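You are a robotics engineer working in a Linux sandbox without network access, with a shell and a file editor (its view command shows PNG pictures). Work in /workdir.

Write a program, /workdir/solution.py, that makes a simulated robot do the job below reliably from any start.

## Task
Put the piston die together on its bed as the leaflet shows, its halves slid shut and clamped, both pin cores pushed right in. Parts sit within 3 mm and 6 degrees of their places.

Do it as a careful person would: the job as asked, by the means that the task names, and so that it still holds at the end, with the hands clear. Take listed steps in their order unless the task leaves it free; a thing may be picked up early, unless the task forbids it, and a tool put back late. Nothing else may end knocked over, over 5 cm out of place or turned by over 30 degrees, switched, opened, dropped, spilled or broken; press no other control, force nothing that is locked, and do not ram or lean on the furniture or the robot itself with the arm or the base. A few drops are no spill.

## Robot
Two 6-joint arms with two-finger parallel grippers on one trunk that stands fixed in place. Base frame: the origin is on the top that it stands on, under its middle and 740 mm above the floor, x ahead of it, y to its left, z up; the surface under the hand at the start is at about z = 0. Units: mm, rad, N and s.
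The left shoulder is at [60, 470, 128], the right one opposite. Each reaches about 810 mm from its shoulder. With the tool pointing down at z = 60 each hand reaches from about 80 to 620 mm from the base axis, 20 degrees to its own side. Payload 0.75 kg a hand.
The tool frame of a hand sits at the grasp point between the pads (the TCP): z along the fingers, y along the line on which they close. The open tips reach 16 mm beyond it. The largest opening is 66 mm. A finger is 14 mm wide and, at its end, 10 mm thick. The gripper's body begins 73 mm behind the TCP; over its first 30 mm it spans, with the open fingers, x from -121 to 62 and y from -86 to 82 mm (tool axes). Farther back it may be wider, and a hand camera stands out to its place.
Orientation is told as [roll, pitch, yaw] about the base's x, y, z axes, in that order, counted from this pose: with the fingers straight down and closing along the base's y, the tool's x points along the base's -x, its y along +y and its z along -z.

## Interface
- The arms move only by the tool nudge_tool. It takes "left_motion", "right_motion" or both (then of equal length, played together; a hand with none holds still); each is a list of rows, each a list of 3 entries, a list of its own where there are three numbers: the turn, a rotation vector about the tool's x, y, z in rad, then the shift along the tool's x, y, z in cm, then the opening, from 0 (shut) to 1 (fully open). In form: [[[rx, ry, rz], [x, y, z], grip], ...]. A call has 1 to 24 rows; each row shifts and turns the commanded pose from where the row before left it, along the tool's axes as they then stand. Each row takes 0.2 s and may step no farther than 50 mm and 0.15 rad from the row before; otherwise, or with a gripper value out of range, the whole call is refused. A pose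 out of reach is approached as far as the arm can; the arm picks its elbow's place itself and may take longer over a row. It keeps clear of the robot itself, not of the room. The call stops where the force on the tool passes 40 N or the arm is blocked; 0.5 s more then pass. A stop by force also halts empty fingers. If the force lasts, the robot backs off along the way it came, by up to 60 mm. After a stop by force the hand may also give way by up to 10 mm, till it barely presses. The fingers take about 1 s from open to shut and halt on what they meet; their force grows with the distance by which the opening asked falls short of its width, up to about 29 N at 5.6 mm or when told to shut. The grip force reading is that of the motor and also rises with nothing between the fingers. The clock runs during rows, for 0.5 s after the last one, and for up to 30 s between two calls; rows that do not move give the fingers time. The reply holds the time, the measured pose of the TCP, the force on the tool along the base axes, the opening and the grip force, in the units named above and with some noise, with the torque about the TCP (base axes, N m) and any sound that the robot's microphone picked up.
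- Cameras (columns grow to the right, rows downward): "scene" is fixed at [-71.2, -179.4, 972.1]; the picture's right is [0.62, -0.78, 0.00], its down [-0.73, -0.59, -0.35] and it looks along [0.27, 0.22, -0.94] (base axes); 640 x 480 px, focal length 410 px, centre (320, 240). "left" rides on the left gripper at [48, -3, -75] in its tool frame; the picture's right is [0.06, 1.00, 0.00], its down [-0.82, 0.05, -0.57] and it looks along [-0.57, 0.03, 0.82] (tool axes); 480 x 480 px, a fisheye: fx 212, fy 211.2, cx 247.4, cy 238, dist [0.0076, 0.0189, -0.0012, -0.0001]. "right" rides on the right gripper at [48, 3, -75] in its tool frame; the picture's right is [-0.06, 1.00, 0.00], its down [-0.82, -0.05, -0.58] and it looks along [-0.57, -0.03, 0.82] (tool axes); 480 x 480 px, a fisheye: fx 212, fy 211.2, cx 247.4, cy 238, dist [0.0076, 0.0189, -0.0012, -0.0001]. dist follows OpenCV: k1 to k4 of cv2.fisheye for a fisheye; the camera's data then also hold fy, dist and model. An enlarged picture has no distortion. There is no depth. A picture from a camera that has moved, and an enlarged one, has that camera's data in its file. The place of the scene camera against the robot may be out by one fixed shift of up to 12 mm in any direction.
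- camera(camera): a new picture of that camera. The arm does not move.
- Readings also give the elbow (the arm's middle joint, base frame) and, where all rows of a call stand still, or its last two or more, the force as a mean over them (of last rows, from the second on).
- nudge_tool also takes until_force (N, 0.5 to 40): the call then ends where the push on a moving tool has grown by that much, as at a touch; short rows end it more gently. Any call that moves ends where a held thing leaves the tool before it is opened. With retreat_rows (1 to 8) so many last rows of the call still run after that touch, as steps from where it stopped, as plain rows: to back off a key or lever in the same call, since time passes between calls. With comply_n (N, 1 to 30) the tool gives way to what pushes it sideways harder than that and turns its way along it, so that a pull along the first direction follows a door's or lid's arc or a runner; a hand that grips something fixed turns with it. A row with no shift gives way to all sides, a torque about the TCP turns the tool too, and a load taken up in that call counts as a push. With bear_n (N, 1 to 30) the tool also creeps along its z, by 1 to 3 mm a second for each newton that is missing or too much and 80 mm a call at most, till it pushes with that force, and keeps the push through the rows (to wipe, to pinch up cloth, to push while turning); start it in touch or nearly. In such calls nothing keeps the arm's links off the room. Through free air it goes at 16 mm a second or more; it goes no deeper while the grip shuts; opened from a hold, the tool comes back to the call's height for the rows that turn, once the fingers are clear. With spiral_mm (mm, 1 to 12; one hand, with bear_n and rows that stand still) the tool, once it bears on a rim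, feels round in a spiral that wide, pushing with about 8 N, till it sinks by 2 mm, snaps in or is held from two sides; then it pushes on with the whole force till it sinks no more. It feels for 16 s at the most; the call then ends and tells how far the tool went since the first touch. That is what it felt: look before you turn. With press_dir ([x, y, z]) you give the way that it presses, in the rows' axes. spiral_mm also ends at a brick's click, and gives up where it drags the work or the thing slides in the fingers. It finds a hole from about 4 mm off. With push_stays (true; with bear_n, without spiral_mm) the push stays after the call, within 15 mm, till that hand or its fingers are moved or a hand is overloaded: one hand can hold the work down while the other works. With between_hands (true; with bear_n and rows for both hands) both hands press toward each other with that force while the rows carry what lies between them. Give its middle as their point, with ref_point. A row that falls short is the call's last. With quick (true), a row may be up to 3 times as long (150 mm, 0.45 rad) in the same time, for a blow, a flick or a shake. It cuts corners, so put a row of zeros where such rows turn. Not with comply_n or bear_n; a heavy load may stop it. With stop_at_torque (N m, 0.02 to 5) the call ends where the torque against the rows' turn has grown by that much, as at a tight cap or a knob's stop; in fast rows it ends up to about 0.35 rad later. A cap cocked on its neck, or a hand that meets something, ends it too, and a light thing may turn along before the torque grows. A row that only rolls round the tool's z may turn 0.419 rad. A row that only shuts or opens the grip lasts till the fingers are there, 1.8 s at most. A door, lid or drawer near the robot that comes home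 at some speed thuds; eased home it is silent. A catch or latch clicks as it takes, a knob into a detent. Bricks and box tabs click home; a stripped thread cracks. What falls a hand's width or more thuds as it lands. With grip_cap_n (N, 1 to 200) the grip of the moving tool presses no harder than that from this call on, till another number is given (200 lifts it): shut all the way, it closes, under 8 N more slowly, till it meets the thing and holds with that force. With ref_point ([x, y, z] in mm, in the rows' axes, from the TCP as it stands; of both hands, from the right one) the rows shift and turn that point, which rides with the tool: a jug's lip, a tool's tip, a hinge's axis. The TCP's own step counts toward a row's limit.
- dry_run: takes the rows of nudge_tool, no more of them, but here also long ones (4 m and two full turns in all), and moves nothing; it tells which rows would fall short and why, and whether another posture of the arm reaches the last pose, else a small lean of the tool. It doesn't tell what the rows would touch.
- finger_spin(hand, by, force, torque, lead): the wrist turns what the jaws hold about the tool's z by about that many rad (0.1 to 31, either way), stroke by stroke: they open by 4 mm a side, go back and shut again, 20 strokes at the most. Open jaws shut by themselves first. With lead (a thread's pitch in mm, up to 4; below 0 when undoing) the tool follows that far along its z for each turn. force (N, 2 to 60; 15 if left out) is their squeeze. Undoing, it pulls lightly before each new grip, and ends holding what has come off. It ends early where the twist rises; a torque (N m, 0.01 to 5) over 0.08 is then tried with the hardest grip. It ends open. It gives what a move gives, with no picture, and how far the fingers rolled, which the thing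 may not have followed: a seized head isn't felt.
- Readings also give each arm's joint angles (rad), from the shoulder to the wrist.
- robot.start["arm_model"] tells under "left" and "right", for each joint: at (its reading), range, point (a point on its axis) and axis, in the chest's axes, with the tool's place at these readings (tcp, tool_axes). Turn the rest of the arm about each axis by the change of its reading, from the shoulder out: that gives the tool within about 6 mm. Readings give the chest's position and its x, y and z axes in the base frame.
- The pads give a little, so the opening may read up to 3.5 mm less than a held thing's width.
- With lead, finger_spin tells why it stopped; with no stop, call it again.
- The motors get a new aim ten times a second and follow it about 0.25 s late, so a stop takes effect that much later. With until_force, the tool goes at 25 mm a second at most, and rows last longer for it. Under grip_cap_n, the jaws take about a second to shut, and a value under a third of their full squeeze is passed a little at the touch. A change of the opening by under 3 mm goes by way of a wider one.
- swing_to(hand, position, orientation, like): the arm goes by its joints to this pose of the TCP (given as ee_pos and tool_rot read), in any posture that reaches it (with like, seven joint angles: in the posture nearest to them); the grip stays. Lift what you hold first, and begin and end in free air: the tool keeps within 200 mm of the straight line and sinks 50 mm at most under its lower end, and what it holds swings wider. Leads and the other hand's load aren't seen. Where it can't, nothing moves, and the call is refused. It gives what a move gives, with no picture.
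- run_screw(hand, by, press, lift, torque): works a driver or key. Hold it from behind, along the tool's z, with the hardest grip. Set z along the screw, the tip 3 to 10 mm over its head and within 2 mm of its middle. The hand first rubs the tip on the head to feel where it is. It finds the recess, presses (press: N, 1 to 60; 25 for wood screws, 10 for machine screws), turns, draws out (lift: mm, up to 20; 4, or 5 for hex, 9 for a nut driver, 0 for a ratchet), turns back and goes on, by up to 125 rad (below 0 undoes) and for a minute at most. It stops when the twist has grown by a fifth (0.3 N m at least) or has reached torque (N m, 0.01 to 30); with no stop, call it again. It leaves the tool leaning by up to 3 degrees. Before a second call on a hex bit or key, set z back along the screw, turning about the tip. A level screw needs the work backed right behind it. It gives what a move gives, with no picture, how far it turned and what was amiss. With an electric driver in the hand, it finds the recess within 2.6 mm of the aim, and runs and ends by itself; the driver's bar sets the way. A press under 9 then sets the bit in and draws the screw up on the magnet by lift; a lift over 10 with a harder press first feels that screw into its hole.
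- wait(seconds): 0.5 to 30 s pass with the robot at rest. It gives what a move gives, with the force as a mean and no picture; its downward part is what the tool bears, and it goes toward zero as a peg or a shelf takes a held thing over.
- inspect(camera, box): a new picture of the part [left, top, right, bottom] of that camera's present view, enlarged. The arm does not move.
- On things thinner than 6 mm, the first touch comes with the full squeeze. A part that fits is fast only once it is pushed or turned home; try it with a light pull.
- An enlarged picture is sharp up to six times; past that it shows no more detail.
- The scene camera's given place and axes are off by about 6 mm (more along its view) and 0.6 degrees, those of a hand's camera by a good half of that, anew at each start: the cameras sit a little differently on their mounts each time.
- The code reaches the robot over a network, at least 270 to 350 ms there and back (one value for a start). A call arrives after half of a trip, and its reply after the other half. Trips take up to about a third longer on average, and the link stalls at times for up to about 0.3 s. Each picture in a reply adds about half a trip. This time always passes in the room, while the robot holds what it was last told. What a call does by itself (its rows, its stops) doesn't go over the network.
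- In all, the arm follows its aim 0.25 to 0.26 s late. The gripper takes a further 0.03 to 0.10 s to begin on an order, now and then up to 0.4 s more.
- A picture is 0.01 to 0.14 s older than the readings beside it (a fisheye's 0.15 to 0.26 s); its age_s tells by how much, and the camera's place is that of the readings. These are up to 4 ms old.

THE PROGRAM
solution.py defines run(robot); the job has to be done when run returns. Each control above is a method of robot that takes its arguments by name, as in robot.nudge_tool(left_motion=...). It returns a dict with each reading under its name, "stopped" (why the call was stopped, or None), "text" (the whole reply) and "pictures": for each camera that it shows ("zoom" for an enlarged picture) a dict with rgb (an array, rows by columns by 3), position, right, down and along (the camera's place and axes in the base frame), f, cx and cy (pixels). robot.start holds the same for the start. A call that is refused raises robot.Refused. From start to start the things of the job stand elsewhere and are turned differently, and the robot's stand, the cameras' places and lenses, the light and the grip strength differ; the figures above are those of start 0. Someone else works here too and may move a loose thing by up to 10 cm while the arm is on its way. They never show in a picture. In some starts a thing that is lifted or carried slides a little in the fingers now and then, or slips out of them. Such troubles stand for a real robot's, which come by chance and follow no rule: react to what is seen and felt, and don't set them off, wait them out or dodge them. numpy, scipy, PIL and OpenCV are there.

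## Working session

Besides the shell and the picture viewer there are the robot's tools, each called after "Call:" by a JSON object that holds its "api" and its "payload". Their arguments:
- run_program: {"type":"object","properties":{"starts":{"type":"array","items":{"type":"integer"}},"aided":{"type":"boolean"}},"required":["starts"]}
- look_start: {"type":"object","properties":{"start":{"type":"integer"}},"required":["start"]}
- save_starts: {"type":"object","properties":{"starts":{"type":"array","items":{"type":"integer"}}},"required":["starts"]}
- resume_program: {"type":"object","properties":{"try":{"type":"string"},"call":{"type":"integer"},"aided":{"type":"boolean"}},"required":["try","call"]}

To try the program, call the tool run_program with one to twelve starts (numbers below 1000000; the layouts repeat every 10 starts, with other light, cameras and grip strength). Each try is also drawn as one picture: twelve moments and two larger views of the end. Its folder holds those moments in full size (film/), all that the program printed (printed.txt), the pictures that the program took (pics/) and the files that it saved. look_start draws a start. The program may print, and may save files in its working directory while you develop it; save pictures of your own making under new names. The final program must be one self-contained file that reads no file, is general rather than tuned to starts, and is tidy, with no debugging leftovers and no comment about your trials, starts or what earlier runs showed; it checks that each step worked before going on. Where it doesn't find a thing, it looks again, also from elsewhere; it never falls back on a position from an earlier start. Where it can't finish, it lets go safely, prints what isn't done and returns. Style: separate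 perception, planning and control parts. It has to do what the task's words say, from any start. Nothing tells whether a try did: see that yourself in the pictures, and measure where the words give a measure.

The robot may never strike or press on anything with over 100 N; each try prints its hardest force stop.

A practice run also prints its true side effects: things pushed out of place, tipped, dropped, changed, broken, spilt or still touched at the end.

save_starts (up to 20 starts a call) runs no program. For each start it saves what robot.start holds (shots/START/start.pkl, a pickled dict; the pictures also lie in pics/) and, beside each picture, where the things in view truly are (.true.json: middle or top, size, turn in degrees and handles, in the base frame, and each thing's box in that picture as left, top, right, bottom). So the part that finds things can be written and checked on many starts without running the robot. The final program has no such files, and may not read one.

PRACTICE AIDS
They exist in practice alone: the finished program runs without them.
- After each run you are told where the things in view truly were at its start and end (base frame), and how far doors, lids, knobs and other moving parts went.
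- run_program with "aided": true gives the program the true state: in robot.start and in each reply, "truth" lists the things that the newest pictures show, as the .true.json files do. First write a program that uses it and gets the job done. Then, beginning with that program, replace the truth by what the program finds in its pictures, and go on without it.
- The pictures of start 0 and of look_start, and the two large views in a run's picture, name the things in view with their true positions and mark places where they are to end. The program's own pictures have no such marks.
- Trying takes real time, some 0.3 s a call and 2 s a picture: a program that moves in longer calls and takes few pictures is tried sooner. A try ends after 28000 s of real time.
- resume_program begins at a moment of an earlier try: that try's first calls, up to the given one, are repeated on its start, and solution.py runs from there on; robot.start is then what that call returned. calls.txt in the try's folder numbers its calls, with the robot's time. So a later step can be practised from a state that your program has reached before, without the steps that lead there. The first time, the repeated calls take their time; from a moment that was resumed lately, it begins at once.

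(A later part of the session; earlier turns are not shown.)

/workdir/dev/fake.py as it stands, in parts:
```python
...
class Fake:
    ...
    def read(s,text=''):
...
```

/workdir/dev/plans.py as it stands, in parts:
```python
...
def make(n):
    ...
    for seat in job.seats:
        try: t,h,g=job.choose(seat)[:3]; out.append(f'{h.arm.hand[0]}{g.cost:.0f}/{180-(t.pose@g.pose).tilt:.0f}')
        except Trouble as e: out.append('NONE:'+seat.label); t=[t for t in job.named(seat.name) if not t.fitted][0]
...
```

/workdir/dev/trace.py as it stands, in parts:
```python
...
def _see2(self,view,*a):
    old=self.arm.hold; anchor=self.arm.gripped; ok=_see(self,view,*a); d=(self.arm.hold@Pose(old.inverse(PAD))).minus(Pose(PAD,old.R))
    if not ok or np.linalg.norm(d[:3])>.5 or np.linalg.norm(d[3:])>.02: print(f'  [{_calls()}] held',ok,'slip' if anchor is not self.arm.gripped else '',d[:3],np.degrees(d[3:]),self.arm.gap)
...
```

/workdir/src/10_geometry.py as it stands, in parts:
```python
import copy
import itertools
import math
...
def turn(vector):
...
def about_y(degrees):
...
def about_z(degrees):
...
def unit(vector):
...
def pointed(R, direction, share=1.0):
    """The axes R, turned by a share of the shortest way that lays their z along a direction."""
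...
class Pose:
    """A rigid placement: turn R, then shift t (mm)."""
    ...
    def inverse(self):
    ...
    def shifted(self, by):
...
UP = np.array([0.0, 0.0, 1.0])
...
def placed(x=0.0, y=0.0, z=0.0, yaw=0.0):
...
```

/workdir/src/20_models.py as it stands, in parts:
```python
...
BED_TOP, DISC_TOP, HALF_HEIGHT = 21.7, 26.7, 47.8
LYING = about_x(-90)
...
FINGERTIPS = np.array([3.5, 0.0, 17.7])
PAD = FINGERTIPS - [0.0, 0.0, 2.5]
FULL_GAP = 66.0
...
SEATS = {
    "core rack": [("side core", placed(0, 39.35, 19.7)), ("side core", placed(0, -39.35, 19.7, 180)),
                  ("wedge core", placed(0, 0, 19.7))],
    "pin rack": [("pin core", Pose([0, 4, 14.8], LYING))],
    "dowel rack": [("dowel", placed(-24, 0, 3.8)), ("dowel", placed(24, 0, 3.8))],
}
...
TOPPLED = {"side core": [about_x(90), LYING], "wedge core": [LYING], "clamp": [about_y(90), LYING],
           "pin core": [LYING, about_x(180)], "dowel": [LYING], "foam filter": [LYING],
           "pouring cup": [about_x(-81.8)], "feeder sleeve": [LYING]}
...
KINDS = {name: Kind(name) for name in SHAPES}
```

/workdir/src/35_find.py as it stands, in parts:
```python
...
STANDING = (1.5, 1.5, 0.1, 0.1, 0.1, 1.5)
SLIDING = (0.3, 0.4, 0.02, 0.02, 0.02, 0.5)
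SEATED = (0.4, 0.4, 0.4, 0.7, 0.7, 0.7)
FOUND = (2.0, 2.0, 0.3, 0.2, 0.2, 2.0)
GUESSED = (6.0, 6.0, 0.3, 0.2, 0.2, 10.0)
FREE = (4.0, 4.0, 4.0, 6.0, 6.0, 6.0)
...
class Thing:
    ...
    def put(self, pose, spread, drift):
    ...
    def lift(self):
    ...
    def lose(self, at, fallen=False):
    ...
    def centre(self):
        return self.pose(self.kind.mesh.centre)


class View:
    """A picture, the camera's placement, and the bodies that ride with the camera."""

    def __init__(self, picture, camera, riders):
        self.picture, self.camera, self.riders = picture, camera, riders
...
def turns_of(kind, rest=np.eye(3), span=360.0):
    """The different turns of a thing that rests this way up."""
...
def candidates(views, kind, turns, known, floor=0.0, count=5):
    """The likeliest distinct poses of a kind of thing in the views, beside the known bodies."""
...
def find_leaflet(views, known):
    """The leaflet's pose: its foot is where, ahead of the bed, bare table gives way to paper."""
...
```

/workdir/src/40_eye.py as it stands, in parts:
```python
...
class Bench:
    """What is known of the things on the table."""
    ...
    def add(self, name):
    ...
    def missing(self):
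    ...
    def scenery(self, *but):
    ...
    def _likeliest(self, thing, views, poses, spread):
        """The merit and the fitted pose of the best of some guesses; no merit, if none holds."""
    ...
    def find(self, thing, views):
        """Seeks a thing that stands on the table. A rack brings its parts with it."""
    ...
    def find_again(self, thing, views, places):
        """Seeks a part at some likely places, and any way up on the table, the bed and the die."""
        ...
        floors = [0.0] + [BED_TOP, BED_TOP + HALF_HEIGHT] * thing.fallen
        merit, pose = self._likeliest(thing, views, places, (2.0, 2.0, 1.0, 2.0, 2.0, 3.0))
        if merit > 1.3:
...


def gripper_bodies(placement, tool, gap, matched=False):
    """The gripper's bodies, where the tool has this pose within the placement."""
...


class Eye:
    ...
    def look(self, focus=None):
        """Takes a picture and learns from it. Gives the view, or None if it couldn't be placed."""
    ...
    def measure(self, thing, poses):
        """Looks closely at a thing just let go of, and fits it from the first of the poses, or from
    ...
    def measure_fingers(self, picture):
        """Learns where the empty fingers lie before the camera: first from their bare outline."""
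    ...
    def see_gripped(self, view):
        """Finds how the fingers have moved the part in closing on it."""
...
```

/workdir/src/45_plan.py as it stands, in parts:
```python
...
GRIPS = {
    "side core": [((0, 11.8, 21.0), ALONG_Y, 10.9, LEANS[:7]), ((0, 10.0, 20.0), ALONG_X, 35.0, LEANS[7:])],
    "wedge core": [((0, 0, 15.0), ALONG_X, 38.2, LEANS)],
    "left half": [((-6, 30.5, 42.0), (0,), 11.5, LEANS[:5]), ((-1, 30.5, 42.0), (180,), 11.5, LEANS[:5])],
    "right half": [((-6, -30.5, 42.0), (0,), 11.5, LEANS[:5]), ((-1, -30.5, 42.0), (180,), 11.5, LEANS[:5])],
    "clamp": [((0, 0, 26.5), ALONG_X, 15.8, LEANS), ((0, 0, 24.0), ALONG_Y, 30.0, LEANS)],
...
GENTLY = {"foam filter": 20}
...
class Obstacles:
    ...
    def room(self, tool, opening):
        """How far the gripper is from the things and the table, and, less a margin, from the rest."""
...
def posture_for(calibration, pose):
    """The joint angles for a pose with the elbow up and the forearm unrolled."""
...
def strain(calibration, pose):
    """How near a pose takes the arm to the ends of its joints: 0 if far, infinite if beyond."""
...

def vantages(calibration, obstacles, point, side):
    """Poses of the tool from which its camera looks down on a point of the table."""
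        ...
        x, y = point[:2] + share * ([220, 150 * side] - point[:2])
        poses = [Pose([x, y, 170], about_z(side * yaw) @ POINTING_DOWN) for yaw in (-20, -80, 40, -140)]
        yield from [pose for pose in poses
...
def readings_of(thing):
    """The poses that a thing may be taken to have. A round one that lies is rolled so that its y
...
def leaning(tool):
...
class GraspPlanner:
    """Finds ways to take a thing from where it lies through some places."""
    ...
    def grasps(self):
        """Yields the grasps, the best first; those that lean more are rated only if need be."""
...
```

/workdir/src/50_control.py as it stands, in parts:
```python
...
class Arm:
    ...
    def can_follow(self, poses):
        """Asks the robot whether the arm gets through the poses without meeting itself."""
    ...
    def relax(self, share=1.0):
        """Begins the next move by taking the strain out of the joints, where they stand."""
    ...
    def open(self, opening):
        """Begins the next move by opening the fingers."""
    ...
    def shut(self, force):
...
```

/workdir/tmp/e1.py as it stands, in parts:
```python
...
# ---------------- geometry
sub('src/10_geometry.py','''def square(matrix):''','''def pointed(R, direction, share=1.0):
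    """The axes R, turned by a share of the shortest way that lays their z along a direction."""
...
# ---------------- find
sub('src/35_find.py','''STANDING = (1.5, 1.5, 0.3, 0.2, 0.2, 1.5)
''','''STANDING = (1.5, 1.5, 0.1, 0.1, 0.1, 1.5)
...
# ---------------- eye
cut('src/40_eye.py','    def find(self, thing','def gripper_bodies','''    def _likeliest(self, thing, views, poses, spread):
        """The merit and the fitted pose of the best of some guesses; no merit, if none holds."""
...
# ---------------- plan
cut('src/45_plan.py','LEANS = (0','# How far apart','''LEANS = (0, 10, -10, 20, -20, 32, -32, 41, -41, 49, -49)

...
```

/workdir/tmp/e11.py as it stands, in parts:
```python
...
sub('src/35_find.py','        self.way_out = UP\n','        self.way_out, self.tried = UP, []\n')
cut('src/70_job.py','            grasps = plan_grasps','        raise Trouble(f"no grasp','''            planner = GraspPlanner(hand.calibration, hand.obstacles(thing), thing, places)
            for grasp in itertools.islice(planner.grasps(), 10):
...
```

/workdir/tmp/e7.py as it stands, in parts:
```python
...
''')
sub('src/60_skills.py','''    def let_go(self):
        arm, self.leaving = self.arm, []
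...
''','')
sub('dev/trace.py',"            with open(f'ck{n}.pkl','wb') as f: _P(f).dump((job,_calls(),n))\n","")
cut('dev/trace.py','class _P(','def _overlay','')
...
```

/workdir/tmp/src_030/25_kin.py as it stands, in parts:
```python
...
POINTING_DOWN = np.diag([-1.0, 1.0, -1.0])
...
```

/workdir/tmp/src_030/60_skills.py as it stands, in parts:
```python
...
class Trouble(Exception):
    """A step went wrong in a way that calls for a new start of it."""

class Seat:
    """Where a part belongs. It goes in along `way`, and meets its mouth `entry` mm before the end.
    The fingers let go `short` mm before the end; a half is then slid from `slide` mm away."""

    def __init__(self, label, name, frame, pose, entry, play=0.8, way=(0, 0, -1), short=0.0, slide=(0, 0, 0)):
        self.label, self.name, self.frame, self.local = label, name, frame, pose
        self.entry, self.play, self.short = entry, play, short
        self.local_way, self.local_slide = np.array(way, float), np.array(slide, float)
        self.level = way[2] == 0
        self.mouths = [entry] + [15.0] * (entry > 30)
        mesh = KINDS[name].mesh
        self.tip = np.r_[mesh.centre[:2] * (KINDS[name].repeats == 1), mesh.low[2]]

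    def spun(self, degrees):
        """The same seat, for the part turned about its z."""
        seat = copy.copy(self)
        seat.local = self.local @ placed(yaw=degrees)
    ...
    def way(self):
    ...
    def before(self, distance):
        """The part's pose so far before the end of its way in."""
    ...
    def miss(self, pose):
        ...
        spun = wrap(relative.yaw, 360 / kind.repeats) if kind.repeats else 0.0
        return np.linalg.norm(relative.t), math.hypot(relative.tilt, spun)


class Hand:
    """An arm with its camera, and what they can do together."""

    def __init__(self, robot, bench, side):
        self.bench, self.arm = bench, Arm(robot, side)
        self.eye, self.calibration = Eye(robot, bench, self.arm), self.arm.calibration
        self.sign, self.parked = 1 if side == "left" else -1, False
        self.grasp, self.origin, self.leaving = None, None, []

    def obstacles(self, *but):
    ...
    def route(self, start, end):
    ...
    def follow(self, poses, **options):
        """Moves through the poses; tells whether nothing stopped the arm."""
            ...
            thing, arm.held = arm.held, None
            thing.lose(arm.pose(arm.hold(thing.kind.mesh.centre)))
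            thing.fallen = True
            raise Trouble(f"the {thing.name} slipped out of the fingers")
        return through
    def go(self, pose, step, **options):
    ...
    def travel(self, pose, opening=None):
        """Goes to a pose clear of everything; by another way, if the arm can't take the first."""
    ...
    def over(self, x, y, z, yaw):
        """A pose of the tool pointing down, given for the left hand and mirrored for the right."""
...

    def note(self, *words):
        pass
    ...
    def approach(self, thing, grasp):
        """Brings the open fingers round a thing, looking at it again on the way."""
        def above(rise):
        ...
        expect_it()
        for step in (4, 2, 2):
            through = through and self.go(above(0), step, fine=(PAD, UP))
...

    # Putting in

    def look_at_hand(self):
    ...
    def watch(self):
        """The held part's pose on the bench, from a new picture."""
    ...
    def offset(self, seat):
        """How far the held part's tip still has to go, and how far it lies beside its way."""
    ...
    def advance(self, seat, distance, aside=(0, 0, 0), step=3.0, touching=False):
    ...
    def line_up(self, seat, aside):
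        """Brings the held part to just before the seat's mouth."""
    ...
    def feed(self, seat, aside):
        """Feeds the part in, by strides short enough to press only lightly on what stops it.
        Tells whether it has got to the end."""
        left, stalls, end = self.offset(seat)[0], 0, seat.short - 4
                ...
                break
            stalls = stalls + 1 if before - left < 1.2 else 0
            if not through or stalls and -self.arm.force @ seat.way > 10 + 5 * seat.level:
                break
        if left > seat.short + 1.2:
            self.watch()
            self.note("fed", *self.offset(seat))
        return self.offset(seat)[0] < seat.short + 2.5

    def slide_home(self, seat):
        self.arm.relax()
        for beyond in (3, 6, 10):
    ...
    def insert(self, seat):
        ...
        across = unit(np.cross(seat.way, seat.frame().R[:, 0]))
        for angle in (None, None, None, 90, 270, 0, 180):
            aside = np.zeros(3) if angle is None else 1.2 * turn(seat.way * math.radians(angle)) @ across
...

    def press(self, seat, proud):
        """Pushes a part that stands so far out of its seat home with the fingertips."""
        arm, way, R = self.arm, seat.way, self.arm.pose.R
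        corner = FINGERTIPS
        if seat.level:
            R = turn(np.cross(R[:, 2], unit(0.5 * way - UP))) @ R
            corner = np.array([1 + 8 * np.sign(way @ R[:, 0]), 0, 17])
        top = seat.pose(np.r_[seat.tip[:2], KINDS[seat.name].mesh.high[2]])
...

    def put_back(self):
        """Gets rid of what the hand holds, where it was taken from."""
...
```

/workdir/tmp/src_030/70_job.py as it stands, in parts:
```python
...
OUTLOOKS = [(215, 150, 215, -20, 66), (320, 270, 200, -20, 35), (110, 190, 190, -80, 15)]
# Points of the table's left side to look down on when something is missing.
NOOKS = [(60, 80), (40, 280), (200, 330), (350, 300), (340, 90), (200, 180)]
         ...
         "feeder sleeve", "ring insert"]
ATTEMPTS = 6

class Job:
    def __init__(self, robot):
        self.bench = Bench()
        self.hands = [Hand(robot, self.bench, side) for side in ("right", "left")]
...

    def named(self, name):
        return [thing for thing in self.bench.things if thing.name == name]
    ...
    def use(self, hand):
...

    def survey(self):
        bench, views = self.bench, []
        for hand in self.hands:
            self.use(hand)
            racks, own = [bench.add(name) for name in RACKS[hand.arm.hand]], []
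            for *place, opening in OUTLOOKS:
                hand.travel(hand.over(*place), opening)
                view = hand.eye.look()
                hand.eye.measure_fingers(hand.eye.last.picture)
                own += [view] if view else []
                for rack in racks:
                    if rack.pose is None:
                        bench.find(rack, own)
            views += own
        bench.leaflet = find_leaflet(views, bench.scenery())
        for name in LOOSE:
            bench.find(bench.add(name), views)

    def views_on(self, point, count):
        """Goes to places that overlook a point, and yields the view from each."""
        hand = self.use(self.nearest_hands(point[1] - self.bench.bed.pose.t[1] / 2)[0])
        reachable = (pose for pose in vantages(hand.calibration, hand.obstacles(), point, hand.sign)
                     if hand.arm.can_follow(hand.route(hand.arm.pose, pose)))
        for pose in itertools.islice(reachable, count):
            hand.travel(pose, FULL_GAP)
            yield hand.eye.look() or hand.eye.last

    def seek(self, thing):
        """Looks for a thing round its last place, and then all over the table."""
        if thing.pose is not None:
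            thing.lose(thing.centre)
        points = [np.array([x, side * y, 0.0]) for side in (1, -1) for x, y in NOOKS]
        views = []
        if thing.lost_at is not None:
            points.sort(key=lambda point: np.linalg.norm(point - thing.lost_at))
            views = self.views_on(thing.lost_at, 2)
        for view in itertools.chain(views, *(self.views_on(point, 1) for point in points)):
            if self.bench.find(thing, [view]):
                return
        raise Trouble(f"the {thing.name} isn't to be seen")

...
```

```bash
cd /workdir/tmp && cat > e2.py <<'E'
from sub import *
f='src/60_skills.py'
cut(f,'class Seat:','    def spun','''class Seat:
    """Where a part belongs. It goes in along `way`, and meets its mouth `entry` mm before the end.
    The fingers take it to `short` mm before the end, and may leave it if it sticks within `enough`;
    a half is then slid from `slide` mm away."""

    def __init__(self, label, name, frame, pose, entry, enough, play=0.8, way=(0, 0, -1), short=0.0,
                 slide=(0, 0, 0)):
        self.label, self.name, self.frame, self.local = label, name, frame, pose
        self.entry, self.enough, self.play, self.short = entry, enough, play, short
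        self.local_way, self.local_slide = np.array(way, float), np.array(slide, float)
        self.level = way[2] == 0
        self.mouths = [entry] + [15.0] * (entry > 30)
        mesh = KINDS[name].mesh
        self.tip = np.r_[mesh.centre[:2] * (KINDS[name].repeats == 1), mesh.low[2]]

''')
sub(f,'''math.hypot(relative.tilt, spun)
''','''math.hypot(relative.tilt, spun)

    def holds(self, pose):
        """Whether a part at this pose is at least on its way in."""
        distance, turned_by = self.miss(pose)
        beside = np.linalg.norm(np.cross(pose.t - self.pose.t, self.way))
        return beside < 3 and distance < self.entry + 2 and turned_by < 12
''')
sub(f,'''self.grasp, self.origin, self.leaving = None, None, []''','''self.grasp, self.taken_at, self.leaving = None, None, []''')
sub(f,'''            thing.lose(arm.pose(arm.hold(thing.kind.mesh.centre)))
            thing.fallen = True
''','''            thing.lose(arm.pose(arm.hold(thing.kind.mesh.centre)), fallen=True)
''')
sub(f,'''    def note(self''','''    def rise(self):
        """Lifts the fingers straight up from among the things."""
        pose, self.leaving = self.arm.pose, []
        self.arm.relax()
        self.follow([pose.shifted(UP * rise) for rise in (3, 8, 15, 23, 32)])

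    def note(self''')
cut(f,'''        for step in (4, 2, 2):''','    # Putting in','''        if not (through and self.close_in(above(0))):
            thing.doubted = True
            raise Trouble(f"something keeps the fingers from the {thing.name}")

    def close_in(self, goal):
        """Lowers the open fingers to a pose, and anew if they come to rest off it."""
        miss = -UP
        for step in (4, 3, 3, 3):
            if miss[2] > 0:
                self.go(goal.shifted(UP * 7), 4)
            if not self.go(goal, step, fine=(PAD, UP)):
                return False
            miss = goal(PAD) - self.arm.pose(PAD)
            self.note("at grasp", goal.inverse(self.arm.pose(PAD)) - PAD)
            if np.linalg.norm(miss[:2]) < 1.6 and abs(miss[2]) < 1.5:
                break
        return np.abs(miss).max() < 3

    def pick(self, thing, grasp):
        arm, self.grasp = self.arm, grasp
        self.approach(thing, grasp)
        arm.shut(GENTLY.get(thing.name, 200))
        if not grasp.width - 4.5 < arm.gap < grasp.width + 2.5:
            thing.doubted = True
            self.let_go()
            raise Trouble(f"the fingers missed the {thing.name}")
        thing.lift()
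        self.taken_at, arm.held, arm.gripped = arm.pose, thing, arm.pose.inverse @ thing.former
        arm.gripped = arm.hold = arm.gripped.shifted([0, -arm.gripped(grasp.pose(PAD))[1], 0])
        self.eye.see_gripped(self.look_at_hand())
        arm.relax()
        self.leaving = [arm.pose.shifted(thing.way_out * out) for out in (2, 5, 10, 16, 24, 34)]

    def let_go(self, pushing=False):
        """Opens the fingers and lifts them clear; if so told, they keep half of their push till then."""
        self.arm.relax(0.5 if pushing else 1.0)
        self.arm.open(self.grasp.release)
        self.arm.held = None
        self.rise()

''')
cut(f,'''            stalls = stalls + 1 if''','    def slide_home','''            stalls = stalls + 1 if before - left < 1.2 else 0
            astray = left > seat.entry - 2 and np.linalg.norm(beside - aside) > seat.play + 0.8
            if not through or astray or stalls and -self.arm.force @ seat.way > 10 + 5 * seat.level:
                break
        if left > seat.short + 1.2:
            self.watch()
            self.note("fed", *self.offset(seat))
        return self.offset(seat)[0] < seat.enough

''')
sub(f,'''        Tells whether it has got to the end."""''','''        Tells whether it has got far enough."""''')
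cut(f,'''        for angle in (None, None, None''','    def press','''        for tries, angle in enumerate((None, None, None, 90, 270, 0, 180)):
            aside = np.zeros(3) if angle is None else 1.2 * turn(seat.way * math.radians(angle)) @ across
            self.line_up(seat, aside)
            if self.feed(seat, aside):
                if seat.slide.any():
                    self.slide_home(seat)
                return self.let_go(seat.level)
            self.advance(seat, seat.entry + 12, step=4, touching=True)
            if tries and self.arm.slid and not self.arm.held.socketed:
                break
            self.watch()
        raise Trouble(f"the {seat.name} doesn't go in")

''')
sub(f,'''        arm, way, R = self.arm, seat.way, self.arm.pose.R
        corner = FINGERTIPS
        if seat.level:
            R = turn(np.cross(R[:, 2], unit(0.5 * way - UP))) @ R
''','''        arm, way, corner = self.arm, seat.way, FINGERTIPS
        R = pointed(arm.pose.R, -UP, 1 - 10 / max(leaning(arm.pose), 10))
        if seat.level:
            R = pointed(R, unit(0.5 * way - UP))
''')
cut(f,'    def put_back','','''    def set_down(self):
        """Lowers the held part onto the spot that it was taken from, and lets go of it."""
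        thing, points = self.arm.held, self.arm.held.kind.mesh.points
        sagged = thing.former(points)[:, 2].min() - (self.taken_at @ self.arm.hold)(points)[:, 2].min()
        down = self.taken_at.shifted(UP * max(sagged, 0))
        self.travel(down.shifted(thing.way_out * 30))
        self.go(down, 4, touching=True, fine=(PAD, UP))
        self.let_go()

    def put_back(self):
        """Gets rid of what the hand holds, where it was taken from."""
        thing = self.arm.held
        try:
            if thing.socketed:
                self.insert(Seat("its socket", thing.name, Pose, thing.former, 10 + 5 * (thing.name != "dowel"), 6))
            else:
                self.set_down()
            thing.put(thing.former, FOUND, thing.drift)
        except Trouble:
            if self.arm.held:
                self.go(self.arm.pose.shifted(-12 * UP), 4, touching=True)
                thing.lose(self.arm.pose.t, fallen=True)
                self.let_go()
''')
sub('src/35_find.py','''        return self.pose(self.kind.mesh.centre)
''','''        return self.pose(self.kind.mesh.centre)

    @property
    def socketed(self):
        """Whether the thing was taken out of a socket."""
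        return self.name in ("side core", "wedge core", "dowel") and self.former.tilt < 10
''')
f='src/70_job.py'
sub(f,'ATTEMPTS = 6','ATTEMPTS = 8')
cut(f,'        self.bench = Bench()','    def named','''        self.bench, self.mishaps = Bench(), (Trouble, robot.Refused)
        self.hands = [Hand(robot, self.bench, side) for side in ("right", "left")]
        bed, die = self.bed_frame, self.die_frame
        self.seats = [
            Seat("right side core", "side core", bed, placed(0, 0, DISC_TOP, 180), 15, 6, play=1.0),
            Seat("left side core", "side core", bed, placed(0, 0, DISC_TOP), 15, 6, play=1.0),
            Seat("wedge core", "wedge core", bed, placed(0, 0, DISC_TOP), 46, 7, play=1.0),
            Seat("left half", "left half", bed, placed(0, 0, BED_TOP), 8, 2.5, play=1.1, slide=(0, 32, 0)),
            Seat("right half", "right half", bed, placed(0, 0, BED_TOP), 8, 2.5, play=1.1, slide=(0, -32, 0)),
            Seat("far clamp", "clamp", die, placed(51, 0, 28), 18, 7, play=1.4),
            Seat("near clamp", "clamp", die, placed(-77, 0, 28), 18, 7, play=1.4),
            Seat("left pin core", "pin core", die, Pose([0, 44, 20.3], LYING), 26, 6, way=(0, -1, 0)),
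            Seat("right pin core", "pin core", die, Pose([0, -44, 20.3], LYING.T), 26, 6, way=(0, 1, 0)),
            Seat("ring insert", "ring insert", die, placed(0, 0, 38), 10, 8.5, short=6),
            Seat("left dowel", "dowel", die, placed(29, 26, 38), 10, 4.5),
            Seat("right dowel", "dowel", die, placed(29, -26, 38), 10, 4.5),
            Seat("foam filter", "foam filter", die, placed(-50, 0, 38), 10, 6.5),
            Seat("crown die", "crown die", die, placed(0, 0, 48), 18, 4),
            Seat("pouring cup", "pouring cup", die, placed(-50, 0, 48), 7, 3.5),
            Seat("feeder sleeve", "feeder sleeve", self.crown_frame, placed(0, 0, 10), 14, 7),
        ]

''')
cut(f,'    def survey','','''    def survey(self):
        """Looks over the table with each hand, and finds the bed, the racks and the loose parts."""
        bench, views = self.bench, []
        for hand in self.hands:
            racks, own = [bench.add(name) for name in RACKS[hand.arm.hand]], []
            for number, (*place, opening) in enumerate(OUTLOOKS + SPARE_OUTLOOKS):
                if number >= len(OUTLOOKS) and len(own) > 1:
                    break
                self.use(hand).travel(hand.over(*place), opening)
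                view = hand.eye.look()
                hand.eye.measure_fingers(hand.eye.last.picture)
                own += [view] if view else []
                for rack in racks:
                    if rack.pose is None:
                        bench.find(rack, own)
            if not own:
                raise Trouble("the bed isn't to be seen")
            views += own
        bench.leaflet = find_leaflet(views, bench.scenery())
        for name in LOOSE:
            bench.find(bench.add(name), views)

    def overlook(self, point, count, height=170):
        """Takes a hand to places above a point, one after another."""
        hand = self.use(self.nearest_hands(point[1] - self.bench.bed.pose.t[1] / 2)[0])
        reachable = (pose for pose in vantages(hand.calibration, hand.obstacles(), point, height, hand.sign)
                     if hand.arm.can_follow(hand.route(hand.arm.pose, pose)))
        for pose in itertools.islice(reachable, count):
            hand.travel(pose, FULL_GAP)
            yield hand

    def seek(self, thing, seat):
        """Looks for a thing round its last place, and then all over the table."""
        if thing.pose is not None:
            thing.lose(thing.centre)
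        points = [np.array([x, side * y, 0.0]) for side in (1, -1) for x, y in NOOKS]
        places, hands = [thing.former] if thing.former else [], []
        if thing.lost_at is not None:
            points.sort(key=lambda point: np.linalg.norm(point - thing.lost_at))
            hands = self.overlook(thing.lost_at, 3)
            if np.linalg.norm((thing.lost_at - seat.pose.t)[:2]) < 65:
                places += [seat.pose.shifted(seat.way_out * out) for out in (0, 6, 13, 22, 32)]
        for hand in itertools.chain(hands, *(self.overlook(point, 1) for point in points)):
            views = [hand.eye.look() or hand.eye.last]
            if self.bench.find_again(thing, views, places) if thing.loose else self.bench.find(thing, views):
                self.hands[0].note("found", thing.name, thing.pose.t, thing.pose.tilt, thing.pose.yaw)
                return

    def part_for(self, seat):
        """The part that is to go into a seat. Such parts, or their rack, are sought if they are missing."""
        for thing in self.bench.missing():
            if seat.name in [thing.name] + [name for name, _ in SEATS.get(thing.name, [])]:
                self.seek(thing, seat)
        things = [thing for thing in self.named(seat.name) if not thing.fitted and thing not in self.bench.missing()]
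        if not things:
            raise Trouble(f"the {seat.name} isn't to be seen")
        return min(things, key=lambda thing: (not thing.fallen, np.linalg.norm(thing.centre - seat.before(100).t)))

    def choose(self, thing, seat):
        """The hand to move a part to its seat, and the grasp."""
        short = seat.enough - 2.5 if thing.pose.tilt > 45 and not seat.level else seat.short
        places = [seat.before(short), seat.pose.shifted(-short * seat.way), seat.before(seat.entry + 12)]
        for hand in self.nearest_hands(thing.centre[1] - seat.pose.t[1] / 2):
            for thing.pose in readings_of(thing):
                planner = GraspPlanner(hand.calibration, hand.obstacles(thing), thing, places)
                for grasp in itertools.islice(planner.grasps(), 10):
                    start, end = thing.pose @ grasp.pose, places[0] @ placed(yaw=grasp.spin) @ grasp.pose
                    if self.use(hand).arm.can_follow(hand.route(hand.arm.pose, start) + hand.route(start, end)):
                        thing.tried.append(start)
                        return hand, grasp
        raise Trouble(f"no grasp reaches the {seat.name}")

    def fit(self, seat):
        thing = self.part_for(seat)
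        if thing.fallen and seat.holds(thing.pose):
            thing.fallen, thing.way_out = False, -seat.way
            for hand in self.overlook(seat.pose.t, 1 - seat.level, thing.centre[2] + 70):
                return self.confirm(hand, thing, seat)
        hand, grasp = self.choose(thing, seat)
        seat = seat.spun(grasp.spin)
        hand.note("grasp", hand.arm.hand, grasp.cost, leaning(thing.pose @ grasp.pose), (thing.pose @ grasp.pose).R[:, 0], (seat.pose @ grasp.pose).R[:, 0])
        hand.pick(thing, grasp)
        hand.insert(seat)
        self.confirm(hand, thing, seat)

    @staticmethod
    def confirm(hand, thing, seat):
        """Checks that a part sits in its seat once it is let go of, and presses it in if it stands out."""
        proud, thing.fallen = seat.short, False
        for _ in range(3):
            if proud:
                hand.press(seat, proud + 1)
            pose = hand.eye.measure(thing, [seat.pose.shifted(seat.way_out * out) for out in (0, 4, 8, 13)])
            if pose is None:
                thing.lose(seat.pose.t, fallen=True)
                raise Trouble(f"the {thing.name} isn't in its place")
            thing.put(pose, SEATED, SEATED)
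            if seat.slide.any() and abs(pose.t[2] - BED_TOP) < 2.5 and pose.tilt < 3:
                thing.put(placed(*pose.t[:2], BED_TOP, pose.yaw), SLIDING, SLIDING)
            thing.way_out = -seat.way
            (distance, turned_by), pressed = seat.miss(thing.pose), bool(proud)
            proud = (seat.pose.t - thing.pose.t) @ seat.way
            hand.note("done", (seat.pose.inverse @ pose).t, turned_by)
            if distance < 3 and turned_by < 5 and proud < (1.8 if seat.level and not pressed else 2.6):
                thing.fitted = True
                return
            if proud < 0.6 * distance:
                break
        raise Trouble(f"the {thing.name} isn't right home")

    def attempt(self, label, step, *arguments):
        """Carries out a step; if it goes wrong, says so and frees the hands. Tells whether it worked."""
        try:
            step(*arguments)
            return True
        except self.mishaps as mishap:
            print(f"{label}: {mishap}")
        for hand in self.hands:
            with contextlib.suppress(*self.mishaps):
                if hand.arm.held:
                    hand.put_back()
                elif hand.arm.pose.t[2] < 130:
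                    hand.rise()
        return False

    def complete(self, seat):
        return any(self.attempt(seat.label, self.fit, seat) for _ in range(ATTEMPTS))


def run(robot):
    job = Job(robot)
    seats = list(job.seats)
    if job.attempt("looking round", job.survey):
        while seats and job.complete(seats[0]):
            seats.pop(0)
    for hand in job.hands:
        job.attempt("parking", hand.park)
    print("Not done: " + ", ".join(seat.label for seat in seats) if seats else "The die is put together.")
''')
sub(f,'''# Points of the table's left''','''SPARE_OUTLOOKS = [(250, 60, 250, 0, 66), (180, 100, 250, -45, 66), (290, 130, 240, -70, 66)]
# Points of the table's left''')
sub('src/10_geometry.py','import copy\n','import contextlib\nimport copy\n')
sub('src/45_plan.py','def vantages(calibration, obstacles, point, side):','def vantages(calibration, obstacles, point, height, side):')
sub('src/45_plan.py','Pose([x, y, 170]','Pose([x, y, height]')
cut('src/40_eye.py','''        merit, pose = self._likeliest(thing, views, places''','def gripper_bodies','''        found = [(*self._likeliest(thing, views, places, (2.0, 2.0, 1.0, 2.0, 2.0, 3.0)), FOUND, SEATED)]
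        guesses = [candidates(views, kind, turns_of(kind, rest), known, floor, 3)
                   for floor in floors for rest in rests]
        found += [(*self._likeliest(thing, views, poses, GUESSED), FOUND, STANDING) for poses in guesses]
        if thing.fallen and max(one[0] for one in found) < 1.4:
            found += [(*self._likeliest(thing, views, poses, FREE), FREE, SEATED) for poses in guesses]
        merit, *estimate = max(found, key=lambda one: one[0])
        if merit > 1.25:
            thing.put(*estimate)
        return merit > 1.25


''')
# dev
sub('dev/trace.py','''ok=_see(self,view,*a); d=''','''_see(self,view,*a); ok=self.arm.hold is not old; d=''')
sub('dev/plans.py','''try: t,h,g=job.choose(seat)[:3];''','''try: t=job.part_for(seat); h,g=job.choose(t,seat);''')
E
python e2.py && cd .. && ./build.sh dev/log.py dev/trace.py && cat dev/resurvey.py dev/env.py && export OMP_NUM_THREADS=1 && (timeout 500 python dev/plans.py 0 1 2 3 4 > tmp/pl1.txt & timeout 500 python dev/plans.py 5 6 7 8 9 > tmp/pl2.txt; wait; cat tmp/pl1.txt tmp/pl2.txt)
```

```text
"""resurvey.py RUN[:start]...: replays the survey's perception on logged pictures."""
exec(open('/workdir/dev/env.py').read()); exec(open('/workdir/dev/truth.py').read())
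import time
class Rp:
    class Refused(Exception): pass
    def __init__(s,L): s.L=L; s.start=L[0][2]; s.i={'left':0,'right':0}
    def swing_to(s,**k): return s.start
    def nxt(s,h): return next(i for i in range(s.i[h]+1,len(s.L)) if s.L[i][0]=='camera' and s.L[i][1]['camera']==h)
    def camera(s,camera): s.i[camera]=s.nxt(camera); return s.L[s.i[camera]][2]
def travel(self,pose,opening=None):
    r=self.arm.robot; i=r.nxt(self.arm.hand)
    while r.L[i][0]!='nudge_tool': i-=1
    self.arm._note(r.L[i][2]); self.calibration.travel(300)
Hand.travel=travel; Hand.park=lambda s:None
_l=Eye.look
def look(s,f=None):
    v=_l(s,f)
    if v is None: print(' look failed',s.arm.hand,s.robot.i)
    return v
Eye.look=look
for a in sys.argv[1:]:
    a=a.split(':'); d=glob.glob(f"/workdir/runs/{int(a[0]):03d}_start{(a+['*'])[1]}")[0]; t0=time.time()
    job=Job(Rp(load_log(d))); job.survey(); T=true_poses(int(d.split('start')[1])); M=T[0][1]@job.bench.bed.pose.inverse; worst=(0,'')
    for t in job.bench.known():
        p=M@t.pose; e=min(np.linalg.norm(p(t.kind.mesh.centre)-q(t.kind.mesh.centre)) for n,q in T if n==t.name); worst=max(worst,(round(e,1),t.name))
    print(d[-14:],'missing',[t.name for t in job.bench.things if t.pose is None],'worst',worst,'bed',job.bench.bed.pose.t,round(job.bench.bed.pose.yaw,1),'leaf',job.bench.leaflet and (job.bench.leaflet.t,job.bench.leaflet.yaw),f'{time.time()-t0:.0f}s',flush=True)
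import glob
for f in sorted(glob.glob('/workdir/src/*.py'))+['/workdir/dev/tools.py']: exec(compile(open(f).read(),f,'exec'))
0 l3/0 l6/0 l5/0 l4/0 r4/0 l4/0 l5/0 l42/0 r9/0 l12/0 r7/10 r3/0 r9/0 r6/0 r4/0 r7/10 35s
1 l3/0 l6/0 l5/0 l4/0 r4/0 l10/0 l6/0 l8/0 r9/0 l11/0 r3/0 r3/0 r9/0 r3/0 r3/0 r4/0 22s
2 l3/0 l6/0 l5/0 l4/0 r4/0 l4/0 l5/0 l42/0 r9/0 l11/0 r7/10 r3/0 r9/0 r6/0 r4/0 r7/10 33s
3 l3/0 l6/0 l5/0 l4/0 r4/0 l4/0 l5/0 l42/0 r9/0 l11/0 r7/10 r3/0 r9/0 r6/0 r4/0 r6/10 34s
4 l3/0 l6/0 l5/0 l4/0 r4/0 l4/0 l5/0 l42/0 r9/0 l16/0 r7/10 r3/0 r9/0 r6/0 r4/0 r7/10 44s
5 l3/0 l6/0 l5/0 l4/0 r4/0 l5/0 l5/0 l8/0 r9/0 l11/0 r3/0 r3/0 r9/0 r3/0 r3/0 r5/0 23s
6 l3/0 l6/0 l5/0 l4/0 r4/0 l5/0 l5/0 l42/0 r9/0 l11/0 r7/10 r3/0 r9/0 r6/0 r4/0 r7/10 38s
7 l4/0 l6/0 l5/0 l4/0 r4/0 l8/10 l6/0 l8/0 r42/0 l11/0 r3/0 r3/0 r9/0 r3/0 r3/0 r8/0 25s
8 l4/0 l6/0 l5/0 l4/0 r4/0 l8/10 l5/0 l8/0 r42/0 l11/0 r3/0 r3/0 r9/0 r3/0 r3/0 r4/0 23s
9 l3/0 l6/0 l5/0 l4/0 r4/0 l5/0 l5/0 l8/0 r9/0 l11/0 r3/0 r3/0 r9/0 r3/0 r3/0 r16/20 31s
```

```bash
cd /workdir && export OMP_NUM_THREADS=1 && (timeout 550 python dev/resurvey.py 30:41 30:44 26 25 > tmp/pl1.txt 2>&1 & timeout 550 python dev/resurvey.py 30:47 30:48 29 24 > tmp/pl2.txt 2>&1; wait; cat tmp/pl1.txt tmp/pl2.txt)
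```

```text
ns/030_start41 missing [] worst (np.float64(2.2), 'side core') bed [201.44   1.74  -0.  ] 2.6 leaf (array([448.,  20.,   0.]), 2.5) 34s
ns/030_start44 missing [] worst (np.float64(6.6), 'dowel') bed [216.44  41.23  -0.  ] 2.0 leaf (array([384., 108.,   0.]), -3.5) 35s
ns/026_start32 missing [] worst (np.float64(2.8), 'wedge core') bed [200.91  58.83   0.  ] 0.8 leaf (array([432.,  64.,   0.]), -5.0) 37s
uns/025_start9 missing [] worst (np.float64(1.9), 'wedge core') bed [208.33  -1.19  -0.  ] 2.1 leaf (array([408., 112.,   0.]), -5.0) 38s
ns/030_start47 missing [] worst (np.float64(3.0), 'dowel') bed [204.92 -46.74  -0.  ] 1.3 leaf (array([448., -96.,   0.]), 1.0) 35s
ns/030_start48 missing [] worst (np.float64(2.7), 'pin core') bed [211.87 -43.01  -0.  ] 1.9 leaf (array([436.,  52.,   0.]), 5.5) 36s
ns/029_start32 missing [] worst (np.float64(2.5), 'wedge core') bed [201.24  58.8    0.  ] 0.7 leaf (array([432.,  64.,   0.]), -5.0) 38s
Traceback (most recent call last):
  File "/workdir/dev/resurvey.py", line 23, in <module>
    job=Job(Rp(load_log(d))); job.survey(); T=true_poses(int(d.split('start')[1])); M=T[0][1]@job.bench.bed.pose.inverse; worst=(0,'')
               ~~~~~~~~^^^
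  File "/workdir/dev/tools.py", line 84, in load_log
    L=pickle.load(open(d+'/log.pkl','rb'))
                  ~~~~^^^^^^^^^^^^^^^^^^^
FileNotFoundError: [Errno 2] No such file or directory: '/workdir/runs/024_start11/log.pkl'
```

```bash
cd /workdir && export OMP_NUM_THREADS=1 && cat > tmp/fd.py <<'E'
_h=hook; _n=[0]; _done=set()
def hook(s,h,what,th=None):
    if what=='carry' and s.held[h]:
        t=s.held[h][0]
        if id(t) not in _done and t[1].t[2]>70:
            _done.add(id(t)); s.held[h]=None; s.gap[h]=0.; R=about_z(s.rng.uniform(0,360))@(TOPPLED.get(t[0],[np.eye(3)])[0]); xy=np.array([330,190*np.sign(t[1].t[1])])+s.rng.uniform(-20,20,2)
            t[1]=Pose(np.r_[xy,-(KINDS[t[0]].mesh.points@R[2]).min()],R); print('FAKE dropped',t[0],t[1].t,t[1].yaw)
    else: _h(s,h,what,th)
F.hook=hook
E
(timeout 560 python -u dev/smoke.py 1 10 11 "exec(open('/workdir/tmp/fd.py').read())" > tmp/s1.txt 2>&1 & timeout 560 python -u dev/smoke.py 5 1 2 "exec(open('/workdir/tmp/fd.py').read())" > tmp/s2.txt 2>&1; wait; cat tmp/s1.txt tmp/s2.txt | cut -c1-150)
```

```text
== 10 left dowel 16 cpu=40
  [18] grasp right 3.47 0.08 [-0.86  0.51 -0.  ] [ 0.96 -0.27 -0.  ]
  [23] at grasp [-0.02 -0.06  0.01]
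FAKE dropped dowel [ 344.14 -174.77    4.95] -161.36725551599983
left dowel: the dowel slipped out of the fingers
  [35] found dowel [ 346.08 -183.67    4.95] 90.00 -164.06
  [37] grasp right 17.58 41.00 [ 0.21 -0.73 -0.66] [0.33 0.56 0.75]
  [43] at grasp [-0.29 -0.02  0.04]
  [51] line 6.53 [-0.02  0.02  0.  ] 0.05
  [52] feed 6.53 [-0.07  0.02  0.  ] [0 0 0]
  [53] feed -3.47 [ 0.03 -0.01  0.  ] [0 0 0]
FAKE seated from [ 0.23 -0.07 -3.89]
    judge [0.84 0.98]
  [55] done [-0.02  0.12  0.28] 0.11
True
sim 119.35000000000073 real 73.74346470832825
== 1 left side core 16 cpu=42
  [17] grasp left 6.41 0.20 [ 1.   -0.02 -0.  ] [-1.    0.01  0.  ]
  [23] at grasp [-0.15  0.1   0.02]
FAKE dropped side core [344.14 205.23  -6.25] -161.36725551599983
left side core: the side core slipped out of the fingers
  [31] found side core [348.29 197.4   -6.25] 90.00 -166.95
left side core: no grasp reaches the side core
left side core: no grasp reaches the side core
left side core: no grasp reaches the side core
False
sim 67.4500000000003 real 53.415122985839844
```

```bash
cd /workdir && export OMP_NUM_THREADS=1 && cat > dev/fallplans.py <<'E'
"""fallplans.py layout n seats...: plans grasps for toppled parts at random places."""
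import sys; argv=sys.argv; __name__='x'; exec(open('/workdir/dev/plans.py').read())
n,N=int(argv[1]),int(argv[2]); job=make(n); rng=np.random.default_rng(1); want=[int(a) for a in argv[3:]]
for k,seat in enumerate(job.seats):
    t=job.part_for(seat); home=t.pose
    for ri,rest in enumerate(TOPPLED.get(t.name,[]) if k in want else []):
        out=[]; t0=time.time()
        for _ in range(N):
            while True:
                xy=home.t[:2]+rng.uniform(0,1)*(seat.pose.t[:2]-home.t[:2])+rng.normal(size=2)*30; R=about_z(rng.uniform(0,360))@rest; b=job.bench.bed.pose.inverse(np.r_[xy,0])
                fl=BED_TOP if -60<b[0]<35 and 45<abs(b[1])<80 else 0
                P=Pose(np.r_[xy-(R@t.kind.mesh.centre)[:2],fl-(t.kind.mesh.points@R[2]).min()],R); O=job.hands[0].obstacles(t).low; O=O[O[:,2]>fl+.5]; Q=P(t.kind.mesh.points)
                if np.linalg.norm(O[:,None,:2]-Q[None,::3,:2],axis=2).min()>4 and (fl or not(-125<b[0]<100 and abs(b[1])<108)): break
            t.pose=P; t.tried=[]
            try: h,g=job.choose(t,seat); out.append(f'{h.arm.hand[0]}{g.cost:.0f}'+'b'*(fl>0))
            except Trouble: out.append(f'NONE({xy[0]:.0f},{xy[1]:.0f},{fl:.0f},{np.degrees(np.arctan2(R[1,2],R[0,2])):.0f})')
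        print(k,seat.label,ri,' '.join(out),f'{time.time()-t0:.0f}s',flush=True)
    t.put(seat.pose,SEATED,SEATED); t.fitted=True
E
(timeout 560 python -u dev/fallplans.py 1 8 0 1 2 5 7 > tmp/s1.txt 2>&1 & timeout 560 python -u dev/fallplans.py 1 8 10 12 14 15 > tmp/s2.txt 2>&1; wait; cat tmp/s1.txt tmp/s2.txt | cut -c1-250)
```

```text
0 right side core 0 NONE(248,127,0,104) NONE(258,220,0,4) NONE(191,137,0,141) NONE(245,139,0,-37) NONE(243,209,0,-160) NONE(262,132,0,121) NONE(221,140,0,12) NONE(233,58,22,125) 6s
0 right side core 1 NONE(287,142,0,-88) NONE(211,53,22,-81) l20b l19 l16 NONE(239,222,0,-135) l63 l60b 6s
1 left side core 0 NONE(222,139,0,-142) NONE(217,75,22,-125) NONE(253,217,0,14) NONE(234,133,0,-136) NONE(209,182,0,-93) NONE(213,67,22,-154) NONE(217,70,22,-95) NONE(158,211,0,-173) 6s
1 left side core 1 NONE(236,138,0,127) NONE(306,128,0,91) NONE(212,149,0,125) NONE(192,127,0,143) NONE(148,185,0,-163) r20b NONE(220,145,0,71) NONE(178,204,0,-147) 7s
2 wedge core 0 l57b l58b l64 NONE(251,131,0,-103) l60 NONE(275,133,0,-54) NONE(243,205,0,13) l63 5s
5 far clamp 0 l63 l18 NONE(174,61,22,-107) NONE(176,-56,22,12) NONE(58,35,0,-72) NONE(59,51,0,95) l74 l67 5s
5 far clamp 1 l18b l68 NONE(152,49,22,-96) l19b l18b NONE(66,48,0,13) l28 r75 4s
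7 left pin core 0 l8 l8 l8 l8 l8 l8 l11 l8 5s
7 left pin core 1 NONE(224,129,0,-61) NONE(172,201,0,37) NONE(249,124,0,23) NONE(173,164,0,-79) NONE(176,80,22,80) NONE(121,130,0,-173) NONE(213,187,0,39) NONE(184,115,0,-66) 6s
10 left dowel 0 r18 r57 r18 r44 r65 r18 r18 r57 40s
12 foam filter 0 r78b r45 r40 r40 r40 r41 r45 r40 27s
14 pouring cup 0 r13 r13 r16 r13 r13 r13 r16 r13 26s
15 feeder sleeve 0 r69 r77 r66 r76 r73 r77 r16 r75 25s
```

```bash
cd /workdir && export OMP_NUM_THREADS=1 && cat > tmp/diag.py <<'E'
import sys; argv=sys.argv; __name__='x'; exec(open('/workdir/dev/plans.py').read())
np.set_printoptions(precision=2,suppress=True,linewidth=170)
job=make(1); print(job.hands[1].calibration.linkage.range)
k=int(argv[1]); 
for s in job.seats[:k]: t=job.part_for(s); t.put(s.pose,SEATED,SEATED); t.fitted=True
seat=job.seats[k]; t=job.part_for(seat)
for hand in job.hands:
  O=hand.obstacles(t); c=hand.calibration
  print(hand.arm.hand)
  for point,spins,width,leans in GRIPS[t.name]:
    for spin in spins[::max(1,len(spins)//4)]:
      for lean in leans:
        if abs(lean)<40: continue
        R=about_z(spin)@POINTING_DOWN@about_y(lean); g=Pose(point-R@PAD,R); T=seat.pose@g
        print('  seat',spin,lean,'z',T.R[:,2],'x',T.R[:,0],'strain',round(strain(c,T),1),round(strain(c,T.shifted(UP*65)),1),'room',round(O.room(T,min(width+7,66)),1),posture_for(c,T))
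  for az in range(0,360,45):
    for lean in (45,-45):
      R=about_z(az)@POINTING_DOWN@about_y(lean); T=Pose(np.array([250,150*hand.sign,6])-R@PAD,R)
      print('  pick',az,lean,'z',T.R[:,2],'strain',round(strain(c,T),1),round(strain(c,T.shifted(UP*65)),1),'room',round(O.room(T,40),1),posture_for(c,T))
E
python tmp/diag.py 1 | cut -c1-170
```

```text
[[-3.05  3.05]
 [-1.82  1.22]
 [ 0.03  3.11]
 [-3.05  3.05]
 [-1.83  2.2 ]
 [-3.05  3.05]]
right
  seat 90 41 z [-0.   -0.66 -0.75] x [-0.   -0.75  0.66] strain inf inf room -7.2 [ 1.34  1.28  0.13 -0.19  2.42 -0.31]
  seat 90 -41 z [ 0.    0.66 -0.75] x [-0.   -0.75 -0.66] strain 0.0 0.0 room 4.4 [ 1.16  0.28  1.97  0.9   0.34 -1.19]
  seat 90 49 z [-0.   -0.75 -0.66] x [-0.   -0.66  0.75] strain inf inf room -20.1 [ 1.34  1.33  0.12 -0.21  2.53 -0.31]
  seat 90 -49 z [ 0.    0.75 -0.66] x [-0.   -0.66 -0.75] strain 0.0 0.0 room 4.5 [ 1.13  0.28  2.07  1.6   0.33 -1.9 ]
  seat 270 41 z [ 0.    0.66 -0.75] x [0.   0.75 0.66] strain 0.0 0.0 room -9.7 [1.15 0.28 2.   0.96 0.33 1.89]
  seat 270 -41 z [-0.   -0.66 -0.75] x [ 0.    0.75 -0.66] strain inf inf room 5.6 [ 1.33  1.28  0.13 -0.2   2.42  2.82]
  seat 270 49 z [ 0.    0.75 -0.66] x [0.   0.66 0.75] strain 0.0 0.0 room -22.6 [1.13 0.28 2.09 1.67 0.33 1.17]
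  seat 270 -49 z [-0.   -0.75 -0.66] x [ 0.    0.66 -0.75] strain inf inf room 6.2 [ 1.34  1.32  0.11 -0.22  2.54  2.83]
  pick 0 45 z [-0.71  0.   -0.71] strain 0.0 0.0 room -63.2 [0.75 0.64 1.56 0.5  1.57 0.58]
  pick 0 -45 z [ 0.71  0.   -0.71] strain 0.0 0.0 room 1.0 [ 1.44  0.28  2.21 -1.1   0.91  2.27]
  pick 45 45 z [-0.5  -0.5  -0.71] strain 0.2 2.0 room -63.2 [0.96 0.8  1.25 0.13 1.87 0.16]
  pick 45 -45 z [ 0.5   0.5  -0.71] strain 0.0 0.0 room 1.0 [ 1.2   0.08  2.55 -2.23  0.37  2.56]
  pick 90 45 z [-0.   -0.71 -0.71] strain 0.0 1.1 room -63.2 [ 1.19  0.76  1.32 -0.27  1.79 -0.34]
  pick 90 -45 z [ 0.    0.71 -0.71] strain 0.0 0.0 room 1.0 [ 0.73  0.14  2.46  1.64  0.56 -2.32]
  pick 135 45 z [ 0.5  -0.5  -0.71] strain 0.0 0.0 room -63.2 [ 1.39  0.56  1.72 -0.63  1.41 -0.69]
  pick 135 -45 z [-0.5   0.5  -0.71] strain 0.0 0.0 room -14.2 [ 0.63  0.38  2.04  0.9   1.1  -2.31]
  pick 180 45 z [ 0.71 -0.   -0.71] strain 0.0 0.0 room -63.2 [ 1.46  0.3   2.21 -1.1   0.91 -0.84]
  pick 180 -45 z [-0.71  0.   -0.71] strain 0.0 0.0 room -15.0 [ 0.76  0.62  1.57  0.51  1.57 -2.55]
  pick 225 45 z [ 0.5   0.5  -0.71] strain 0.0 0.0 room -63.2 [ 1.21  0.09  2.57 -2.28  0.39 -0.52]
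  pick 225 -45 z [-0.5  -0.5  -0.71] strain inf 4.9 room -12.4 [ 0.96  0.78  1.28  0.13  1.86 -2.98]
  pick 270 45 z [ 0.    0.71 -0.71] strain 0.0 0.0 room -63.2 [0.72 0.15 2.47 1.67 0.57 0.77]
  pick 270 -45 z [-0.   -0.71 -0.71] strain 1.2 1.7 room -7.6 [ 1.19  0.74  1.35 -0.27  1.79  2.8 ]
  pick 315 45 z [-0.5   0.5  -0.71] strain 0.0 0.0 room -63.2 [0.61 0.39 2.04 0.9  1.1  0.81]
  pick 315 -45 z [ 0.5  -0.5  -0.71] strain 0.0 0.0 room -9.9 [ 1.38  0.54  1.73 -0.64  1.41  2.44]
left
  seat 90 41 z [-0.   -0.66 -0.75] x [-0.   -0.75  0.66] strain 0.0 0.0 room -7.2 [1.13 0.23 2.07 1.04 0.33 1.79]
  seat 90 -41 z [ 0.    0.66 -0.75] x [-0.   -0.75 -0.66] strain inf inf room 4.4 [ 1.33  1.26  0.15 -0.22  2.42  2.79]
  seat 90 49 z [-0.   -0.75 -0.66] x [-0.   -0.66  0.75] strain 0.0 0.0 room -20.1 [1.1  0.24 2.16 1.72 0.35 1.09]
  seat 90 -49 z [ 0.    0.75 -0.66] x [-0.   -0.66 -0.75] strain inf inf room 4.5 [ 1.33  1.31  0.12 -0.25  2.53  2.79]
  seat 270 41 z [ 0.    0.66 -0.75] x [0.   0.75 0.66] strain inf inf room -9.7 [ 1.33  1.27  0.15 -0.22  2.41 -0.34]
  seat 270 -41 z [-0.   -0.66 -0.75] x [ 0.    0.75 -0.66] strain 0.0 0.0 room 5.6 [ 1.13  0.23  2.05  0.98  0.34 -1.29]
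  seat 270 49 z [ 0.    0.75 -0.66] x [0.   0.66 0.75] strain inf inf room -22.6 [ 1.34  1.32  0.13 -0.24  2.52 -0.34]
  seat 270 -49 z [-0.   -0.75 -0.66] x [ 0.    0.66 -0.75] strain 0.0 0.0 room 6.2 [ 1.11  0.23  2.14  1.66  0.35 -1.98]
  pick 0 45 z [-0.71  0.   -0.71] strain 0.0 0.0 room -63.2 [0.75 0.64 1.56 0.5  1.57 0.58]
  pick 0 -45 z [ 0.71  0.   -0.71] strain 0.0 0.0 room -5.5 [ 1.45  0.28  2.21 -1.1   0.91  2.27]
  pick 45 45 z [-0.5  -0.5  -0.71] strain 0.0 0.0 room -63.2 [0.61 0.39 2.04 0.9  1.1  0.81]
  pick 45 -45 z [ 0.5   0.5  -0.71] strain 0.0 0.0 room 0.6 [ 1.38  0.54  1.74 -0.64  1.41  2.44]
  pick 90 45 z [-0.   -0.71 -0.71] strain 0.0 0.0 room -63.2 [0.72 0.15 2.48 1.67 0.57 0.77]
  pick 90 -45 z [ 0.    0.71 -0.71] strain 1.2 1.7 room -1.9 [ 1.19  0.74  1.35 -0.27  1.79  2.8 ]
  pick 135 45 z [ 0.5  -0.5  -0.71] strain 0.0 0.0 room -63.2 [ 1.21  0.09  2.57 -2.28  0.39 -0.52]
  pick 135 -45 z [-0.5   0.5  -0.71] strain inf 4.9 room -3.6 [ 0.96  0.78  1.28  0.13  1.86 -2.98]
  pick 180 45 z [ 0.71 -0.   -0.71] strain 0.0 0.0 room -63.2 [ 1.46  0.3   2.21 -1.1   0.91 -0.84]
  pick 180 -45 z [-0.71  0.   -0.71] strain 0.0 0.0 room -14.9 [ 0.76  0.62  1.57  0.51  1.57 -2.55]
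  pick 225 45 z [ 0.5   0.5  -0.71] strain 0.0 0.0 room -63.2 [ 1.39  0.56  1.72 -0.63  1.41 -0.69]
  pick 225 -45 z [-0.5  -0.5  -0.71] strain 0.0 0.0 room -15.5 [ 0.63  0.38  2.04  0.9   1.1  -2.32]
  pick 270 45 z [ 0.    0.71 -0.71] strain 0.0 1.1 room -63.2 [ 1.19  0.76  1.33 -0.27  1.79 -0.34]
  pick 270 -45 z [-0.   -0.71 -0.71] strain 0.0 0.0 room -9.3 [ 0.73  0.14  2.46  1.64  0.56 -2.32]
  pick 315 45 z [-0.5   0.5  -0.71] strain 0.2 2.0 room -63.2 [0.96 0.8  1.25 0.13 1.87 0.16]
  pick 315 -45 z [ 0.5  -0.5  -0.71] strain 0.0 0.0 room -7.0 [ 1.2   0.08  2.55 -2.23  0.37  2.56]
```

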